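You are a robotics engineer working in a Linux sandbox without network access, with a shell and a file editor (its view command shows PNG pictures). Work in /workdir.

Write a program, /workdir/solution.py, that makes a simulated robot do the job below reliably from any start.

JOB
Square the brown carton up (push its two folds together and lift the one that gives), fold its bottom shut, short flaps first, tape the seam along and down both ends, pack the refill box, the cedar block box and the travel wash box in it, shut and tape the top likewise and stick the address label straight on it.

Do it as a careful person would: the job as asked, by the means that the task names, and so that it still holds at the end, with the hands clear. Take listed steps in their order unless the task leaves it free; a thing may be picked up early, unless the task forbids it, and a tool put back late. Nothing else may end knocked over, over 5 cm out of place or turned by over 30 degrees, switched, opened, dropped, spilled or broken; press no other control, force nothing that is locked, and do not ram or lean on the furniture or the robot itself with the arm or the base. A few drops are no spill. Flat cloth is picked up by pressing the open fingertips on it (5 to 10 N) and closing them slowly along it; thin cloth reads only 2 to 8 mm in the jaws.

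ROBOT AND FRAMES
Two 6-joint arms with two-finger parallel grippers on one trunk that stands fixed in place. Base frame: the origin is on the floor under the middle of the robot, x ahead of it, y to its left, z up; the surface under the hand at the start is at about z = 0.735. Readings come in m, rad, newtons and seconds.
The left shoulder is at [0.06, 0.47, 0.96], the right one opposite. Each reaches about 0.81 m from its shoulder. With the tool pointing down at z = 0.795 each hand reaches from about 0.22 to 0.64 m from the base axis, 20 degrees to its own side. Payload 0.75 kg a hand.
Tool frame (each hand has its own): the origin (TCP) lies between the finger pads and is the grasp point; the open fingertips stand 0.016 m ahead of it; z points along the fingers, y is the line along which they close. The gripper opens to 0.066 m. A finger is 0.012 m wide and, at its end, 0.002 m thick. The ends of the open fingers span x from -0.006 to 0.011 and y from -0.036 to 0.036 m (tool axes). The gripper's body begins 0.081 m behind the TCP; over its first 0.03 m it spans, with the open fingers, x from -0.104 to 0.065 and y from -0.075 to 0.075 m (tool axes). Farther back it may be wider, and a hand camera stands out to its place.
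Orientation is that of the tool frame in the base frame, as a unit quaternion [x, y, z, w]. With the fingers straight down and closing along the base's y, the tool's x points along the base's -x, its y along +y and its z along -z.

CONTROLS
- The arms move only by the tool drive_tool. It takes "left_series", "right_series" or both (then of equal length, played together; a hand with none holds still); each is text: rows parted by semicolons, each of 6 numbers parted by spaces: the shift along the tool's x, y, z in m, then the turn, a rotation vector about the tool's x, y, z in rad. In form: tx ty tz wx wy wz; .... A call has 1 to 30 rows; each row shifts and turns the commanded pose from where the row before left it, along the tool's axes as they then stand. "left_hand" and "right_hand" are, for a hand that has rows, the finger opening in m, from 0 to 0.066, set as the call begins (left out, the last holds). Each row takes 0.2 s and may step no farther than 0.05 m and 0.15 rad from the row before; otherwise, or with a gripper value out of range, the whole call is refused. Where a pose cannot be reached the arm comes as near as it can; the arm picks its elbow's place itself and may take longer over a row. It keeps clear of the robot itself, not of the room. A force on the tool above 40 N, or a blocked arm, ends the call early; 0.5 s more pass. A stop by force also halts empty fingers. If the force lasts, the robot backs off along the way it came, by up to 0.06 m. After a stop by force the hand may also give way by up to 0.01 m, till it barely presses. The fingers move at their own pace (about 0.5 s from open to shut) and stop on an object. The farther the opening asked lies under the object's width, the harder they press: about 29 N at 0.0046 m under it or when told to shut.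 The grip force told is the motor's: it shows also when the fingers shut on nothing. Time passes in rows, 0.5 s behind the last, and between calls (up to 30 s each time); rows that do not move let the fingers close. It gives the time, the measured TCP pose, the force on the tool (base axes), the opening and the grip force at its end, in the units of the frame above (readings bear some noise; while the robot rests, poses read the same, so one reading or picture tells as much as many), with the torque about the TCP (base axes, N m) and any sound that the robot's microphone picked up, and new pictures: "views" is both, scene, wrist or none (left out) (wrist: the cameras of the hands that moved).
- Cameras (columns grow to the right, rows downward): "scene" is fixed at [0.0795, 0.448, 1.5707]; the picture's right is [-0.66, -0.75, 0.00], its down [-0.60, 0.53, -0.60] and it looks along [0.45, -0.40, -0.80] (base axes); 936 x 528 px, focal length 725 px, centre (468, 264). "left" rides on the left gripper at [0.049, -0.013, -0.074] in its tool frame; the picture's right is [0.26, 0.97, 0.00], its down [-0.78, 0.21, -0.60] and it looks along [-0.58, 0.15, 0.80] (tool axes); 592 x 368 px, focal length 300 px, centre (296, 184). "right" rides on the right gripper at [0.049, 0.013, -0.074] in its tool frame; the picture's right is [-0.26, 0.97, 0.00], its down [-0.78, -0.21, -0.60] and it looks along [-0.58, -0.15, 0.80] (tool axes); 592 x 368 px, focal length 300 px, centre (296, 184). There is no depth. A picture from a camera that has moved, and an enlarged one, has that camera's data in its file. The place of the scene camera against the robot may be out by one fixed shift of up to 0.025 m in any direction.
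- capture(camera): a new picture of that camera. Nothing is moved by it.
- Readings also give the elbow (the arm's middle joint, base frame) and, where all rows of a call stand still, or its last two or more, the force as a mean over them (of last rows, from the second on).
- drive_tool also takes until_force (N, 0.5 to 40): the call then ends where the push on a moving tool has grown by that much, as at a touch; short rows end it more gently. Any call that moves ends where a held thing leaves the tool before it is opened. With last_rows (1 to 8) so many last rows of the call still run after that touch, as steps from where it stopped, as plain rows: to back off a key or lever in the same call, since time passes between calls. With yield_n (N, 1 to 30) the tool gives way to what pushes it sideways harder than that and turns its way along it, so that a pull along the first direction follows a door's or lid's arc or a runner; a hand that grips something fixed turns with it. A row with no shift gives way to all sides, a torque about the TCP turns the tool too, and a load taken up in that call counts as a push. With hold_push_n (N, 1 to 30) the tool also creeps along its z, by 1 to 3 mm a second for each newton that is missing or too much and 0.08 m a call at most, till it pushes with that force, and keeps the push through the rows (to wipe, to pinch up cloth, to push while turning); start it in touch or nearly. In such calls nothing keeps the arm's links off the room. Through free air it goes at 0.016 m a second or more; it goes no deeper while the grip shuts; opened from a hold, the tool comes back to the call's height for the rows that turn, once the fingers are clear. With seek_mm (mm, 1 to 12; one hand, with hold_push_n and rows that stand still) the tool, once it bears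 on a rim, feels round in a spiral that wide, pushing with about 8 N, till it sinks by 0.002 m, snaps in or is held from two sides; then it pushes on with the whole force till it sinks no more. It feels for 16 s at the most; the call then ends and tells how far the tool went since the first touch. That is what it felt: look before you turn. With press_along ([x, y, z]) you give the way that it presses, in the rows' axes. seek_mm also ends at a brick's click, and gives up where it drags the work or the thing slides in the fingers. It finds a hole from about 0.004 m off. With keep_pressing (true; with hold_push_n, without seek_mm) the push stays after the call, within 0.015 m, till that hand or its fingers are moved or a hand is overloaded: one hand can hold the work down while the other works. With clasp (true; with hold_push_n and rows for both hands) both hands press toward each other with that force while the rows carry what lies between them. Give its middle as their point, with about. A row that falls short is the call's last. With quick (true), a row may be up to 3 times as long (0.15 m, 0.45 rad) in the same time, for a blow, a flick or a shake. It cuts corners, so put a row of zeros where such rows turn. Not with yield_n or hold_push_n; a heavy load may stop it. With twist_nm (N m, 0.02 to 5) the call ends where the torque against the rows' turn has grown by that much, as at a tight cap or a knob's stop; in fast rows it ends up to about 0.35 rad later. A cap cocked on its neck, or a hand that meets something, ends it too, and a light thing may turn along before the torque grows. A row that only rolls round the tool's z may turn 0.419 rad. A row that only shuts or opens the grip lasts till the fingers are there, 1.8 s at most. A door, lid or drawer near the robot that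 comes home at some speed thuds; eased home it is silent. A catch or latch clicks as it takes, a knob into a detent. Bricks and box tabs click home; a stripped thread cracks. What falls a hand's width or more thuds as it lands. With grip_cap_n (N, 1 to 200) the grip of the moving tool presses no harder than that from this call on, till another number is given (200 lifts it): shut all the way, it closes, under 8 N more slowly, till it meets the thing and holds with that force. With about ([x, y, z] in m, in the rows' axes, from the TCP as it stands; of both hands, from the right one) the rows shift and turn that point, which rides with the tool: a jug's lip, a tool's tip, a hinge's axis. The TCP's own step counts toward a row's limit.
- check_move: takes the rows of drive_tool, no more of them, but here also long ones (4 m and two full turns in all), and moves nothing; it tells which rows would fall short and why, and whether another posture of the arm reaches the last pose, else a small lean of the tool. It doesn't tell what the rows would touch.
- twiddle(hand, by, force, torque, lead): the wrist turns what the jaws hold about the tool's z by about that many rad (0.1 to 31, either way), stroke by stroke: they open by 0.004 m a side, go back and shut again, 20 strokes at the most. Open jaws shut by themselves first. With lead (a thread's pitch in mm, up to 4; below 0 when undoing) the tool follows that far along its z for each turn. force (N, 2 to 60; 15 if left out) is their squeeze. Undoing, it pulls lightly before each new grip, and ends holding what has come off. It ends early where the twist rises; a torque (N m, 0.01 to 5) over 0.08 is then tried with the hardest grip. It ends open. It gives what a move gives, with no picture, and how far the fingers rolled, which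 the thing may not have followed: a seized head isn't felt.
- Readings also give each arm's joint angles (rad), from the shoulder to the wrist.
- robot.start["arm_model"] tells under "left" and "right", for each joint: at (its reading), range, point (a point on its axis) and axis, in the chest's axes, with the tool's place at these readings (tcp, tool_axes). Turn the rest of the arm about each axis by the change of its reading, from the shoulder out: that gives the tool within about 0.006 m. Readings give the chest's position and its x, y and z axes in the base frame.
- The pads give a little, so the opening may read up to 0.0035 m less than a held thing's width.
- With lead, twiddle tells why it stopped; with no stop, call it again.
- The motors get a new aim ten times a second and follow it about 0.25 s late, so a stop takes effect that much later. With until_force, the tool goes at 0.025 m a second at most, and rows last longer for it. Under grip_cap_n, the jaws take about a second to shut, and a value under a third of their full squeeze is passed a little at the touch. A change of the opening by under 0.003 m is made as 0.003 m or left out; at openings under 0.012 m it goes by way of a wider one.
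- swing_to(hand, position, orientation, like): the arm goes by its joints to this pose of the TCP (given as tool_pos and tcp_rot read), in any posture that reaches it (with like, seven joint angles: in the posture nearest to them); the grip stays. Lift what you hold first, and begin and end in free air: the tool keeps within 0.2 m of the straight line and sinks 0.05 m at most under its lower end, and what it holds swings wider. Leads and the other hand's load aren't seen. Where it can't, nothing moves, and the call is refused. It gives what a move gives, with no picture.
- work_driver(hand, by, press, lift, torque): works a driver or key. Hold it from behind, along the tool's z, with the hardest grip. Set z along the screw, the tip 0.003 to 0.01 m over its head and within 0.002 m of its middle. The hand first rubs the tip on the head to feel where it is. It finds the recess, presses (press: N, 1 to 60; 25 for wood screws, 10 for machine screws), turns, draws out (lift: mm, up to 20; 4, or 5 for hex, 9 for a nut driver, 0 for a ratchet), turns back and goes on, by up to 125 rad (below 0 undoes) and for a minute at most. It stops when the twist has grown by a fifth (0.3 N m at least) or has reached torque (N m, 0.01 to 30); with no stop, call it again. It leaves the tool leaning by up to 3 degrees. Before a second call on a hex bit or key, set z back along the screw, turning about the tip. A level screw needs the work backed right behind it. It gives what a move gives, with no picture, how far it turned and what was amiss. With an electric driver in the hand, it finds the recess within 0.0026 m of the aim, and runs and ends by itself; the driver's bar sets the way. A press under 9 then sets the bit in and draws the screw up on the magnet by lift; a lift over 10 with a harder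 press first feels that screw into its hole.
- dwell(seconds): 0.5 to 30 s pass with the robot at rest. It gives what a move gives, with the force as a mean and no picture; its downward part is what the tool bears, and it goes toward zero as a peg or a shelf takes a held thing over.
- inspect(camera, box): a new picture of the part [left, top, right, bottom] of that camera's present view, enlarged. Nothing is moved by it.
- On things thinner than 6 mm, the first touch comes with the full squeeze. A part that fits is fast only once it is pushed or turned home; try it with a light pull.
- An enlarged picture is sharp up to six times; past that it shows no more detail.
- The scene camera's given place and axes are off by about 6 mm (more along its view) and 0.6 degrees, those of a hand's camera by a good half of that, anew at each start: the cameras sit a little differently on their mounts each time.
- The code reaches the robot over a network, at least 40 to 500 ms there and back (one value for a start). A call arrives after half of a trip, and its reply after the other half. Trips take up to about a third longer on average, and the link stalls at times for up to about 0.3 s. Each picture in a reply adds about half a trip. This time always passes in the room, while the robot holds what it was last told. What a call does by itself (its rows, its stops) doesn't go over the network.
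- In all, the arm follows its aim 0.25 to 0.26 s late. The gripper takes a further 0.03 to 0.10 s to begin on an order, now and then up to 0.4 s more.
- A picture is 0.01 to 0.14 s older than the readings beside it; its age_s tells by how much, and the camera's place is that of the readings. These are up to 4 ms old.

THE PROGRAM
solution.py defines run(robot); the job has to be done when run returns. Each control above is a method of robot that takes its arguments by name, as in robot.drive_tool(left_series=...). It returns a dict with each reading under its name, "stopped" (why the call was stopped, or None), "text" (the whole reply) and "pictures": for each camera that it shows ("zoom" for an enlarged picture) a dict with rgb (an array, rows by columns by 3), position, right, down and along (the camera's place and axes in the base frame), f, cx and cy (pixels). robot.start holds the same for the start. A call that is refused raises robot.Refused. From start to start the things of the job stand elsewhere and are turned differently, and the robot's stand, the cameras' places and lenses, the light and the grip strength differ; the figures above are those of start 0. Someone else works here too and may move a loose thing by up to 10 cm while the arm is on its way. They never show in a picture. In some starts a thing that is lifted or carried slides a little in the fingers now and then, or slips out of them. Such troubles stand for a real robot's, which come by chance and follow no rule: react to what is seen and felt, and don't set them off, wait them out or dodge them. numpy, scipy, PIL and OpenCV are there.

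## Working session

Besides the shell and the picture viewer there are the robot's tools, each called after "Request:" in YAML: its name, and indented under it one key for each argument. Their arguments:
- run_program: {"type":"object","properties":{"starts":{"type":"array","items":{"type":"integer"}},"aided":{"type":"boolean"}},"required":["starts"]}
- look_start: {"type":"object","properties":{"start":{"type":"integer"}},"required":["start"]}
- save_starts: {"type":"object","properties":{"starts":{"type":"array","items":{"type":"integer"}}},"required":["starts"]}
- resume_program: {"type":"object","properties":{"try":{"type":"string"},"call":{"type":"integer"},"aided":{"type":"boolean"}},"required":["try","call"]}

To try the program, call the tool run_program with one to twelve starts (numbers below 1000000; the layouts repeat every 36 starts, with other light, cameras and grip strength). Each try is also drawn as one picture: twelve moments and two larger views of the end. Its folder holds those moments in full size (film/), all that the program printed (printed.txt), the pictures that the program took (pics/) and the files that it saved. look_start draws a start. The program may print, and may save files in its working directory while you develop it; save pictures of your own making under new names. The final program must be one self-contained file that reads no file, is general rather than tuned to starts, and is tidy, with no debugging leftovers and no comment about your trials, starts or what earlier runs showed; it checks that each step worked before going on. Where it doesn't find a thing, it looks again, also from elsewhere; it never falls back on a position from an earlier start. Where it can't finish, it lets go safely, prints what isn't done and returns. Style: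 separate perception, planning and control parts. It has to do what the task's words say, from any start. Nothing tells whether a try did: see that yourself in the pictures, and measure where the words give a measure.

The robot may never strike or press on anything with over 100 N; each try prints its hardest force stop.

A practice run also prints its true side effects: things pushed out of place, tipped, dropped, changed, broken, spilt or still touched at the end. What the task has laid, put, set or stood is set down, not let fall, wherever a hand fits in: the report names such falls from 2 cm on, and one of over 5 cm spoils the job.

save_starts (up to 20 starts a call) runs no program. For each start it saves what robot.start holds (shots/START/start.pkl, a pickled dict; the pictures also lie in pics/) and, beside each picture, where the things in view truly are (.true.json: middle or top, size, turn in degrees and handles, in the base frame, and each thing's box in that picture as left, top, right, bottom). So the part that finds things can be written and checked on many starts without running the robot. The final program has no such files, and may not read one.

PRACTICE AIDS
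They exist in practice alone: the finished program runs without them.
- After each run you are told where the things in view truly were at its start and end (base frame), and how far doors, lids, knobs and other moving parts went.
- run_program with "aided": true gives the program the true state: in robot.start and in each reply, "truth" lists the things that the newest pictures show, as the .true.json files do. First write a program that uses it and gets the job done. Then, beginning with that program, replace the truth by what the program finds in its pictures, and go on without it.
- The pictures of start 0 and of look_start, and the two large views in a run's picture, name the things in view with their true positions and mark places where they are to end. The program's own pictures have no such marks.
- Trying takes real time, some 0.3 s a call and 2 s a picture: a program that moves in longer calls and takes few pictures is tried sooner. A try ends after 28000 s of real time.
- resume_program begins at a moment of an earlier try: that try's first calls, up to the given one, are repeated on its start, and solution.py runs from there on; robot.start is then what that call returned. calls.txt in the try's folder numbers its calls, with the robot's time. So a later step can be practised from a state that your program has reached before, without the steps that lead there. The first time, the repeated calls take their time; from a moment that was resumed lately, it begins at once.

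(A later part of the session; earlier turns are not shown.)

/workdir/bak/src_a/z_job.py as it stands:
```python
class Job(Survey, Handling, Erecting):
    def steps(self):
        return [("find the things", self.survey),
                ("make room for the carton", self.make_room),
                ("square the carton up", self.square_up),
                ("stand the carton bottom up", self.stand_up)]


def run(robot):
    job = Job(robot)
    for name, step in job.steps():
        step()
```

```bash
cd /workdir && ls && wc -l src/*.py dev/*.py
```

```text
bak
build.py
dev
last.sh
pics
runs
shots
solution.py
src
start0
tmp
   167 src/a_base.py
   168 src/b_shapes.py
   462 src/c_vision.py
   137 src/d_plan.py
   294 src/e_poses.py
   314 src/f_control.py
   769 src/g_steps.py
    28 src/z_job.py
  2295 dev/core.py
    44 dev/dry.py
    72 dev/fake.py
   264 dev/lib.py
   120 dev/shim.py
   256 dev/steps.py
    18 dev/vis.py
  5408 total
```

```bash
cd /workdir && cat src/a_base.py src/b_shapes.py
```

```text
"""Erects, tapes, packs, shuts and labels a carton with a two-armed robot.

Parts: geometry and kinematics, perception, planning, control, and the job's steps.
Lengths are in m and forces in N. Angles are in rad in the kinematics and the
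estimator, and in degrees where a hand pose is described.
"""
import copy
import itertools
import re
from collections import namedtuple

import cv2
import numpy as np
from scipy.spatial.transform import Rotation

# ----------------------------------------------------------------------------
# Geometry and kinematics
# ----------------------------------------------------------------------------
X, Y, Z = np.eye(3)
NO_FORCE = np.zeros(3)
TABLE = 0.735
HANDS = ("left", "right")
OTHER = {"left": "right", "right": "left"}
MIRROR = {"left": -1, "right": 1}
SHOULDER = {"left": np.array([0.06, 0.47, 0.96]), "right": np.array([0.06, -0.47, 0.96])}
UPPER_ARM, UPPER_ARM_BEND, FOREARM, HAND_LENGTH = 0.3059, 0.1958, 0.3, 0.1997
JOINT_LOW = np.array([-3.054, -1.815, 0.035, -3.054, -1.8326, -3.054])
JOINT_HIGH = np.array([3.054, 1.2217, 3.1067, 3.054, 2.199, 3.054])
FINGERTIP = 0.016
WIDE_OPEN = 0.066
COMPASS = np.array([[np.cos(a), np.sin(a), 0] for a in np.radians(np.arange(0, 360, 2))]).T

Pose = namedtuple("Pose", "p R")


class Failed(Exception):
    """A step did not work."""


def vec(*values):
    return np.array(values, float)


def unit(v):
    return v / np.linalg.norm(v)


def flat(v):
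    return v * vec(1, 1, 0)


def heading(yaw):
    return vec(np.cos(yaw), np.sin(yaw), 0)


def bearing(v):
    return np.arctan2(v[1], v[0])


def wrap(angle, period=2 * np.pi):
    return (angle + period / 2) % period - period / 2


def swing(start, toward, degrees):
    """The unit vector `start`, turned toward the perpendicular one."""
    return start * np.cos(np.radians(degrees)) + toward * np.sin(np.radians(degrees))


def spin(axis, angle):
    """Rotation about the axis 0, 1 or 2, for one angle or an array of them."""
    i, j = (axis + 1) % 3, (axis + 2) % 3
    out = np.zeros(np.shape(angle) + (3, 3))
    out[..., axis, axis] = 1
    out[..., i, i] = out[..., j, j] = np.cos(angle)
    out[..., j, i] = np.sin(angle)
    out[..., i, j] = -out[..., j, i]
    return out


def turn(rotation_vector):
    return cv2.Rodrigues(np.asarray(rotation_vector, float))[0]


def turn_between(first, second):
    """Rotation vector from one orientation to another, in the first one's axes."""
    return Rotation.from_matrix(first.T @ second).as_rotvec()


def frame(z, x):
    """Orientation with the given z axis and its x axis nearest to the given one."""
    z = unit(z)
    x = unit(x - z * (x @ z))
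    return np.column_stack([x, np.cross(z, x), z])


def tips_at(point, orientation):
    """Tool pose that has the middle between the fingertips at the point."""
    return Pose(point - FINGERTIP * orientation[:, 2], orientation)


def shifted(pose, shift):
    return Pose(pose.p + shift, pose.R)


def footprint_gap(first, second):
    """Distance between two convex sets of points as seen from above; below zero if they overlap."""
    return ((second @ COMPASS).min(0) - (first @ COMPASS).max(0)).max()


def chain(hand, q):
    """Elbow, wrist and tool pose for one set of joint angles or an array of them."""
    q = np.moveaxis(q, -1, 0)
    side = MIRROR[hand]
    waist = spin(2, side * q[0])
    elbow = SHOULDER[hand] + UPPER_ARM * (waist @ spin(1, q[1] + UPPER_ARM_BEND))[..., 2]
    forearm = waist @ spin(1, q[1] + q[2])
    wrist = elbow + FOREARM * forearm[..., 2]
    tool = forearm @ spin(2, side * q[3]) @ spin(1, q[4]) @ spin(2, side * q[5])
    return elbow, wrist, Pose(wrist + HAND_LENGTH * tool[..., 2], tool)


def tool_pose(hand, q):
    return chain(hand, q)[2]


def reach(hand, pose):
    """Distance from the shoulder to the wrist at this tool pose."""
    return np.linalg.norm(pose.p - HAND_LENGTH * pose.R[:, 2] - SHOULDER[hand])


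def postures(hand, pose):
    """Joint angles for a pose with the wrist bent either way, stretched out if it is too far."""
    side = MIRROR[hand]
    to_wrist = pose.p - HAND_LENGTH * pose.R[:, 2] - SHOULDER[hand]
    cosine = (to_wrist @ to_wrist - UPPER_ARM ** 2 - FOREARM ** 2) / (2 * UPPER_ARM * FOREARM)
    bend = np.arccos(np.clip(cosine, -1, 0.9995))
    lean = (np.arctan2(np.hypot(*to_wrist[:2]), to_wrist[2])
            - np.arctan2(FOREARM * np.sin(bend), UPPER_ARM + FOREARM * np.cos(bend)))
    waist = bearing(to_wrist)
    m = (spin(2, waist) @ spin(1, lean + bend)).T @ pose.R
    pitch = np.arccos(np.clip(m[2, 2], -1, 1))
    first, last = np.arctan2(m[1, 2], m[0, 2]), np.arctan2(m[2, 1], -m[2, 0])
    arm = [side * waist, lean - UPPER_ARM_BEND, bend + UPPER_ARM_BEND]
    return [vec(*arm, side * first, pitch, side * last),
            vec(*arm, side * wrap(first + np.pi), -pitch, side * wrap(last + np.pi))]


def nearest_posture(hand, pose, near):
    return min(postures(hand, pose), key=lambda q: np.abs(q - near).sum())


def joint_margin(q):
    return min((q - JOINT_LOW).min(), (JOINT_HIGH - q).min())


def jacobian(hand, q):
    """Shift of the TCP (upper rows) and turn of the tool (lower rows) for each joint."""
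    side = MIRROR[hand]
    elbow, wrist, tool = chain(hand, q)
    forearm = spin(2, side * q[0]) @ spin(1, q[1] + q[2])
    across = forearm[:, 1]
    axes = np.array([side * Z, across, across, side * forearm[:, 2],
                     (forearm @ spin(2, side * q[3]))[:, 1], side * tool.R[:, 2]])
    points = np.array([SHOULDER[hand], SHOULDER[hand], elbow, wrist, wrist, wrist])
    return np.vstack([np.cross(axes, tool.p - points).T, axes.T])


# ----------------------------------------------------------------------------
# Perception: the shapes of the robot and of the things
# ----------------------------------------------------------------------------
CUBE = np.array([[i, j, k] for i in (0, 1) for j in (0, 1) for k in (0, 1)], float)
HALF_LENGTH, HALF_WIDTH, FLAP, CARD, SLOT = 0.11, 0.075, 0.075, 0.003, 0.003
LONG_HINGE, SHORT_HINGE = 0.0655, 0.0615
BOX_SIZES = {"refill box": vec(0.105, 0.046, 0.040),
             "travel wash box": vec(0.090, 0.044, 0.035),
             "cedar block box": vec(0.080, 0.050, 0.030)}
BOX_COLOURS = {"refill box": "green", "travel wash box": "blue", "cedar block box": "red"}
GUN_HEIGHT, LABEL_HEIGHT = 0.029, 0.075
LABEL_SIZE = vec(0.1146, 0.0772, 0)
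GUN_ROLLER = vec(0.1415, -0.051, 0)
# Places that the tape has to cover, from the middle of the carton's top, each with the way it faces.
TAPE_SPOTS = ([(vec(-HALF_LENGTH - CARD, 0, -0.028), -X)]
              + [(along * X, Z) for along in np.linspace(-0.095, 0.095, 11)]
              + [(vec(HALF_LENGTH + CARD, 0, -0.028), X)])

# Balls (x, y, z, radius) in the tool frame that cover the gripper's body and its cameras.
HAND_BALLS = np.array([[0, 0, -0.19, 0.045], [0, 0, -0.14, 0.045], [0, 0, -0.1, 0.03],
                       [0, 0.036, -0.098, 0.024], [0, -0.036, -0.098, 0.024],
                       [0, 0.062, -0.098, 0.022], [0, -0.062, -0.098, 0.022],
                       [-0.05, 0, -0.13, 0.028], [-0.085, 0, -0.122, 0.032],
                       [0.049, 0, -0.088, 0.028]])
FINGER_BALLS = np.array([[0.002, 0.002, 0.008, 0.009], [0.002, 0.005, -0.012, 0.014],
                         [0, 0.011, -0.038, 0.02], [0, 0.018, -0.068, 0.024]])


def arm_balls(hand, q, opening, load=()):
    """Centres and radii of balls that cover an arm, for one posture or an array of them."""
    elbow, wrist, tool = chain(hand, q)
    finger = FINGER_BALLS + vec(0, opening / 2, 0, 0)
    local = np.vstack([HAND_BALLS, finger, finger * vec(1, -1, 1, 1), np.reshape(load, (-1, 4))])
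    links = [SHOULDER[hand] + (elbow - SHOULDER[hand]) * t for t in (0, 0.25, 0.5, 0.75, 1)]
    links += [elbow + (wrist - elbow) * t for t in (0.17, 0.33, 0.5, 0.67, 0.83)]
    on_hand = tool.p[..., None, :] + local[:, :3] @ np.swapaxes(tool.R, -1, -2)
    radii = np.r_[0.08, 0.06, 0.06, 0.06, 0.065, 0.055, 0.05, 0.04, 0.04, 0.04, local[:, 3]]
    return np.concatenate([np.stack(links, -2), on_hand], -2), radii


def finger_wedges(opening, margin=0.0):
    """Corners of the two fingers in the tool frame."""
    wedge = np.array([[-0.0013, -0.0005, 0.0154], [0.0084, -0.0005, 0.0154], [0.0084, 0.0015, 0.0154],
                      [-0.023, 0.0051, -0.0485], [0.0219, 0.0271, -0.0485]]) + opening / 2 * Y
    if margin:
        wedge = np.vstack([wedge, [0.035, 0.04 + opening / 2, -0.05], [0.03, opening / 2, -0.05]])
        wedge = (wedge[:, None] + block(np.full(3, 2 * margin))).reshape(-1, 3)
    return [wedge, wedge * vec(1, -1, 1)]


def block(size, centre=NO_FORCE):
    return (CUBE - 0.5) * size + centre


def drum(centre, radius, height, sides=28):
    rim = [radius * heading(a) for a in np.linspace(0, 2 * np.pi, sides, endpoint=False)]
    return centre + np.vstack([rim - height / 2 * Z, rim + height / 2 * Z])


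def tube(shear, upper, lower):
    """The carton's walls and flaps about its middle; the flaps go front, far end, back, near end."""
    across = HALF_WIDTH * heading(shear)
    start = np.array([-HALF_LENGTH * X - across, HALF_LENGTH * X - across,
                      HALF_LENGTH * X + across, -HALF_LENGTH * X + across])
    side = np.roll(start, -1, 0) - start
    along = side / np.linalg.norm(side, axis=1, keepdims=True)
    out = np.column_stack([along[:, 1], -along[:, 0], np.zeros(4)])
    hinge = np.outer([LONG_HINGE, SHORT_HINGE] * 2, Z)
    plates = [(start - hinge, side, 2 * hinge, CARD * out)]
    for way, angles in ((1, upper), (-1, lower)):
        cos, sin = np.cos(angles)[:, None], np.sin(angles)[:, None]
        plates.append((start + way * hinge + SLOT * along, side - 2 * SLOT * along,
                       FLAP * (way * cos * Z - sin * out), CARD * (cos * out + way * sin * Z)))
    plates = np.concatenate(plates, 1)
    return plates[0][:, None] + CUBE @ plates[1:].transpose(1, 0, 2)


def carton_middle(stance):
    """Height of the middle of the standing carton."""
    return LONG_HINGE + (FLAP if stance == "bottom up" else CARD)


class Thing:
    """Something that lies on the table at (x, y, yaw): convex parts of its colour, and other bulk."""

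    def __init__(self, name, colour, parts, bulk=()):
        self.name, self.colour, self.local, self.bulk = name, colour, parts, bulk
        self.pieces = [*parts, *bulk]

    def pose(self, state):
        return Pose(vec(state[0], state[1], TABLE), spin(2, state[2]))

    def shape(self, state):
        return self.local

    def parts(self, state):
        p, rotation = self.pose(state)
        return [p + part @ rotation.T for part in self.shape(state)]

    def corners(self, state):
        p, rotation = self.pose(state)
        return p + np.vstack([*self.shape(state), *self.bulk]) @ rotation.T


class Carton(Thing):
    """State: x, y, yaw, shear, and how far the four upper flaps are folded in."""

    def __init__(self):
        super().__init__("carton", "card", ())
        self.stance = "lying"

    def shape(self, state):
        shear = state[3]
        parts = tube(shear, state[4:], np.full(4, np.pi / 2 if self.stance == "upright" else 0))
        if self.stance == "lying":
            return (parts + HALF_WIDTH * heading(shear) + CARD * Y) @ np.array([X, Z, -Y])
        return parts + carton_middle(self.stance) * Z


class Fingers(Thing):
    """The open fingers in the tool frame. State: the opening."""

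    def __init__(self):
        super().__init__("fingers", "dark", ())

    def parts(self, state):
        return finger_wedges(state[0])


def flat_carton():
    """The faces that show from above, with x toward the right fold, about the lower long wall."""
    faces = ((0.0625, (-0.1107, 0.005), (0.04, 0.011)), (0.138, (-0.107, 0.005), (0.04, 0.011)),
             (0.0655, (0.04, 0.011), (0.261, 0.011)), (0.1413, (0.04, 0.011), (0.258, 0.011)),
             (0.1406, (-0.107, 0.003), (0.04, 0.003)))
    return Thing("flat carton", "card", [np.array([[x, y, z] for x, z in ends for y in (-half, half)])
                                         for half, *ends in faces])


def tape_gun():
    """Roll, handle and the strip of tape, with x toward the roller."""
    size, centre = vec(0.13, 0.021, 0.0327), vec(-0.0875, -0.0166, 0)
    handle = [block(size - 0.007 * (1 - axis), centre) for axis in (X, Y, Z)]
    strip = [[x, y, z] for x, y in ((0.085, 0.031), (0.128, -0.055)) for z in (-0.024, 0.024)]
    parts = [drum(vec(0.0368, 0.0099, 0), 0.0532, 0.049), np.vstack(handle), np.array(strip)]
    bulk = [block(vec(0.024, 0.024, 0.058), GUN_ROLLER), block(vec(0.13, 0.05, 0.058), vec(0.06, -0.02, 0))]
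    return Thing("gun", "gun", *([part + GUN_HEIGHT * Z for part in group] for group in (parts, bulk)))


def leaflet():
    face = [[x, y, z] for x in (-0.211, 0.211) for y, z in ((-0.095, 0.001), (0.056, 0.262))]
    return Thing("leaflet", "white", [np.array(face)])


def label_on_feeder():
    """With x away from the label's free edge."""
    feeder = block(vec(0.125, 0.12, LABEL_HEIGHT), vec(0.026, 0, LABEL_HEIGHT / 2))
    return Thing("label", "white", [block(LABEL_SIZE, LABEL_HEIGHT * Z)], [feeder])


def label_on_carton():
    return Thing("stuck label", "white", [block(LABEL_SIZE, (2 * carton_middle("upright") + 0.001) * Z)])


def small_box(name):
    size = BOX_SIZES[name] - vec(0, 0.001, 0.002)
    return Thing(name, BOX_COLOURS[name], [block(size, size[2] / 2 * Z)])
```

```bash
cd /workdir && cat src/z_job.py build.py dev/shim.py
```

```text
class Job(Survey, Erecting, Taping, Turning, Filling, Labelling):
    def steps(self):
        return [("find the things", self.survey),
                ("make room for the carton", self.make_room),
                ("square the carton up", self.square_up),
                ("stand the carton bottom up", self.stand_up),
                ("fold the bottom's short flaps", self.fold_short_flaps),
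                ("fold the bottom's long flaps", self.fold_long_flaps),
                ("tape the bottom", self.tape),
                ("turn the carton upright", self.turn_over),
                ("pack the three boxes", self.pack),
                ("fold the top's short flaps", self.fold_short_flaps),
                ("fold the top's long flaps", self.fold_long_flaps),
                ("tape the top", self.tape),
                ("stick the label on", self.stick_label),
                ("take the hands clear", self.clear_hands)]

    def clear_hands(self):
        for hand in HANDS:
            self.park(hand)


def run(robot):
    job = Job(robot)
    for name, step in job.steps():
        step()
"""build.py final | build.py dev [to=STEP] [resume=RUN:STEP] [test=FILE] [pics=1]"""
import glob,sys,re,os,pickle
def source(upto='z',dev=False):
    s=''.join(open(f).read() for f in sorted(glob.glob('/workdir/src/[a-z]_*.py')) if f.split('/')[-1][0]<=upto).rstrip()+'\n'
    return s if dev else re.sub(r'(?m)^ *dev(_\w+)?\(.*\n','',s)
if __name__=='__main__':
    s=source(); open('/workdir/dev/core.py','w').write(s)
    if sys.argv[1]=='dev':
        o=dict(a.split('=') for a in sys.argv[2:])
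        s=source(dev=True)+f'\n\nOPT={o!r}\n'+open('/workdir/dev/shim.py').read()
        if 'test' in o: s+='\n'+open(o['test']).read()
        if 'resume' in o:
            for r,k in (x.split(':') for x in o['resume'].split(',')): print('resume',r,'call',open(f'/workdir/runs/{r}/state{k}.txt').read())
    open('/workdir/solution.py','w').write(s)
    compile(s,'solution.py','exec'); print('built',len(s.split('\n')),'lines')
# ---- development only ----
import builtins, pickle, os, sys, time, traceback
np.set_printoptions(precision=4,suppress=True,linewidth=220)
_log=open('log.txt','w') if 'runs' in os.getcwd() else None
def log(*a): builtins.print(*a,file=_log,flush=True)
class Spy:
    def __init__(s,robot,n=0):
        s.robot=robot; s.start=robot.start; s.Refused=robot.Refused; s.n=n; s.truth={}; s.t=0; s.take(robot.start)
    def take(s,r):
        s.t=r.get('time',s.t)
        for t in r.get('truth') or []: s.truth[t['name'].replace('brown carton','c')]=dict(t,at=s.n)
    def __getattr__(s,name):
        if name.startswith('__'): raise AttributeError(name)
        def f(**k):
            r=getattr(s.robot,name)(**k); s.n+=1; s.take(r)
            if r.get('stopped') and 'was asked' not in r['stopped']: log('   STOP',s.n,r['stopped'][:90])
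            for l in r['text'].split('\n'):
                if 'reach' in l or ('heard' in l and set(l.split('heard: ')[1].split(', '))!={'rip'}): log('   !!',s.n,l[:170])
            return r
        return f
SPY=None; JOB=None; FITS=[]
def fmt(v):
    if isinstance(v,dict): return ' '.join(fmt(x) for x in v.values())
    if isinstance(v,(list,tuple)): return ' '.join(fmt(x) for x in v)
    if isinstance(v,np.ndarray): return '['+' '.join(fmt(x) for x in v)+']'
    if isinstance(v,(float,np.floating)): return '%.1f'%(v*1000) if abs(v)<0.45 else '%.3g'%v
    return str(v)
def cstate():
    o=[]
    for n,t in SPY.truth.items():
        if t['at']!=SPY.n: continue
        if n=='c': o.append(f"C{t['centre']} y{t['yaw']:.0f} t{t['tilt']}")
        elif n.startswith('c ') and 'now' in t and abs(t['now'])>0.5 and n not in('c back wall','c right wall'): o.append(''.join(w[0] for w in n.split()[1:])+f"={t['now']:.0f}")
    return ' '.join(sorted(o))
def dev(*a,truth=False):
    if truth and SPY.truth: SPY.capture(camera='scene')
    log(SPY.n,fmt(list(a)),cstate() if truth else '')
def dev_zoom(point,size):
    if SPY.truth:
        JOB.eyes.zoom(block(np.full(3,size),point)); log(SPY.n,'  zoom')
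def dev_shot(cam):
    if SPY.truth: SPY.capture(camera=cam); log(SPY.n,'  shot',cam)
MOT=[]
def dev_motion(arms,r):
    for a in arms: MOT.append((SPY.n,a.hand,a.goal.copy(),a.way.copy(),a.trim.copy(),a.force.copy(),a.motors.copy(),a.payload.weight,a.felt.copy(),bool(r['stopped'])))
def box_truth(name,site):
    if not SPY.truth: return ''
    SPY.capture(camera='scene'); t=SPY.truth.get(name)
    if t is None or t['at']<SPY.n-1: return 'unseen'
    return [site.local(vec(*t['centre'])),'yaw',int(np.degrees(wrap(np.radians(t['yaw'])-site.state[2],np.pi))),'tilt',t['tilt']]
def gun_truth(site):
    if not SPY.truth or 'gun' not in OPT: return ''
    if 'cams' in OPT: SPY.capture(camera='right')
    if 'zoom' in OPT: JOB.eyes.zoom(block(np.full(3,0.24),site.at(0,0,site.top)))
    else: SPY.capture(camera='scene')
    g=SPY.truth['red tape gun']
    if g['at']<SPY.n-2: return 'unseen'
    t=true_state(JOB.world,'carton'); sh=''
    if t is not None: sh=' c(%.0f %.0f %.0f)'%(*(1000*site.local(vec(*t[:2],0))[:2]),np.degrees(wrap(t[2]-site.state[2],np.pi)))
    u=-site.along; ey=site.across; d=vec(*g['centre'])-vec(*g['handles'][0])
    ga=np.arctan2(d@u,-d[2])+np.arctan2(0.017,0.0935); ro=np.arcsin(d@ey/0.0935)
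    gx=unit((-Z*np.cos(ga)+u*np.sin(ga))*np.cos(ro)+ey*np.sin(ro)); gy=-u*np.cos(ga)-Z*np.sin(ga)
    r=site.local(vec(*g['centre'])+0.1415*gx-0.051*gy)-site.top*Z
    return '| gam %.0f roll %.0f tilt %d roller (%.0f %.0f %.0f)'%(np.degrees(ga),np.degrees(ro),g['tilt'],*(1000*r))+sh+(' T%d'%SPY.truth['c']['tilt'] if SPY.truth['c']['tilt']!=90 else '')+' '+' '.join(x for x in cstate().split() if x[:3] in (('bbf','fbf') if site.stance!='upright' else ('btf','ftf')) and x[-2:]!='90')
def dev_fit(w,name,fit,u,share): FITS.append((name,fit,u,share))
TN={'flat carton':'c','leaflet':'carton leaflet','gun':'red tape gun','label':'address label'}
def true_state(w,name):
    T=SPY.truth; fresh=lambda k: k in T and T[k]['at']==SPY.n
    if name=='carton' and w.carton.stance!='lying':
        for a,b in (('c','c back wall'),('c front top flap','c back top flap'),('c front bottom flap','c back bottom flap'),('c left wall','c right wall')):
            if fresh(a) and fresh(b):
                k='pivot' if 'flap' in a else 'centre'; A,B=vec(*T[a].get(k,T[a]['centre'])),vec(*T[b].get(k,T[b]['centre']))
                return np.r_[(A+B)[:2]/2,np.radians(T['c']['yaw']) if fresh('c') else bearing(B-A) if 'left' in a else w.estimate[name][2]]
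        return None
    k='c' if name=='carton' else TN.get(name,name)
    if fresh(k): return np.r_[T[k]['centre'][:2],np.radians(T[k]['yaw']+90*(name=='label'))]
def dev_seen(w,view,names,found):
    o=[]
    for n in names:
        f=[x for x in FITS if x[0]==n]
        if not f: continue
        t=true_state(w,n) if n in found else None; e=''
        if t is not None: d=w.estimate[n][:3]-t; e='(%.0f %.0f %.0f)'%(d[0]*1000,d[1]*1000,np.degrees(wrap(d[2],np.pi)))
        if n=='carton' and n in found: e+=' '+str(np.degrees(w.estimate[n][3:]).round().astype(int))
        o.append(f"{n[:3]}{'' if n in found else '?'}{'*'*(len(f)-1)} {f[-1][3]:.2f}{e}")
    log(SPY.n,'  see',view.camera[0],' '.join(o) or f'none {list(names)[:1]}')
    if FITS and _log:
        sys.path.insert(0,'/workdir/dev'); im=np.clip(view.rgb,0,255).astype(np.uint8).copy()
        for n,fit,u,share in FITS:
            for part in np.split(fit.corners(u)[0],fit.cuts): cv2.polylines(im,[cv2.convexHull(np.clip(part,-9e3,9e3).astype(np.int32))],True,(0,255,0) if n in found else (255,0,255),1)
        os.makedirs('fits',exist_ok=True); cv2.imwrite(f'fits/{SPY.n:04d}_{view.camera}.jpg',im[...,::-1])
    FITS.clear()
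class Pk(pickle.Pickler):
    def persistent_id(s,o):
        if o is SPY: return 'SPY'
        if isinstance(o,type) and globals().get(o.__name__) is o: return o.__name__
class Un(pickle.Unpickler):
    def persistent_load(s,k): return globals()[k]
def run(robot):
    global SPY,JOB
    SPY=Spy(robot); first=0
    if 'resume' in OPT:
        def miss(e): return sum(np.abs(np.delete(robot.start[h+'_joint angles'],2)-e[1][0].arms[h].motors).sum() for h in HANDS)
        k,(JOB,SPY.n,tr,pics)=min(((k,Un(open(f'/workdir/runs/{r}/state{k}.pkl','rb')).load()) for r,k in (x.split(':') for x in OPT['resume'].split(','))),key=miss)
        first=int(k)+1; SPY.truth=dict(tr,**SPY.truth); SPY.start=dict(SPY.start,pictures=pics)
    else: JOB=Job(SPY)
    steps=JOB.steps()
    if 'test' in globals(): steps=test(JOB,steps)
    for k,(name,step) in list(enumerate(steps))[first:min(int(OPT.get('to',99))+1,first+int(OPT.get('n',99)))]:
        t=time.process_time()
        try:
            try: step()
            finally: _log and pickle.dump(MOT,open('motion.pkl','wb'))
        except Exception as e:
            log('FAILED',k,name,repr(e),'' if isinstance(e,Failed) else traceback.format_exc()[-900:]); print('FAILED',k,name,repr(e))
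            if 'giveup' in OPT: JOB.give_up()
            return
        log(f'=== {k} {name} done: call {SPY.n} t {SPY.t:.0f} cpu {time.process_time()-t:.0f}')
        if _log: Pk(open(f'state{k}.pkl','wb')).dump((JOB,SPY.n,SPY.truth,SPY.start['pictures'])); open(f'state{k}.txt','w').write(str(SPY.n))
    print('ALL DONE')
```

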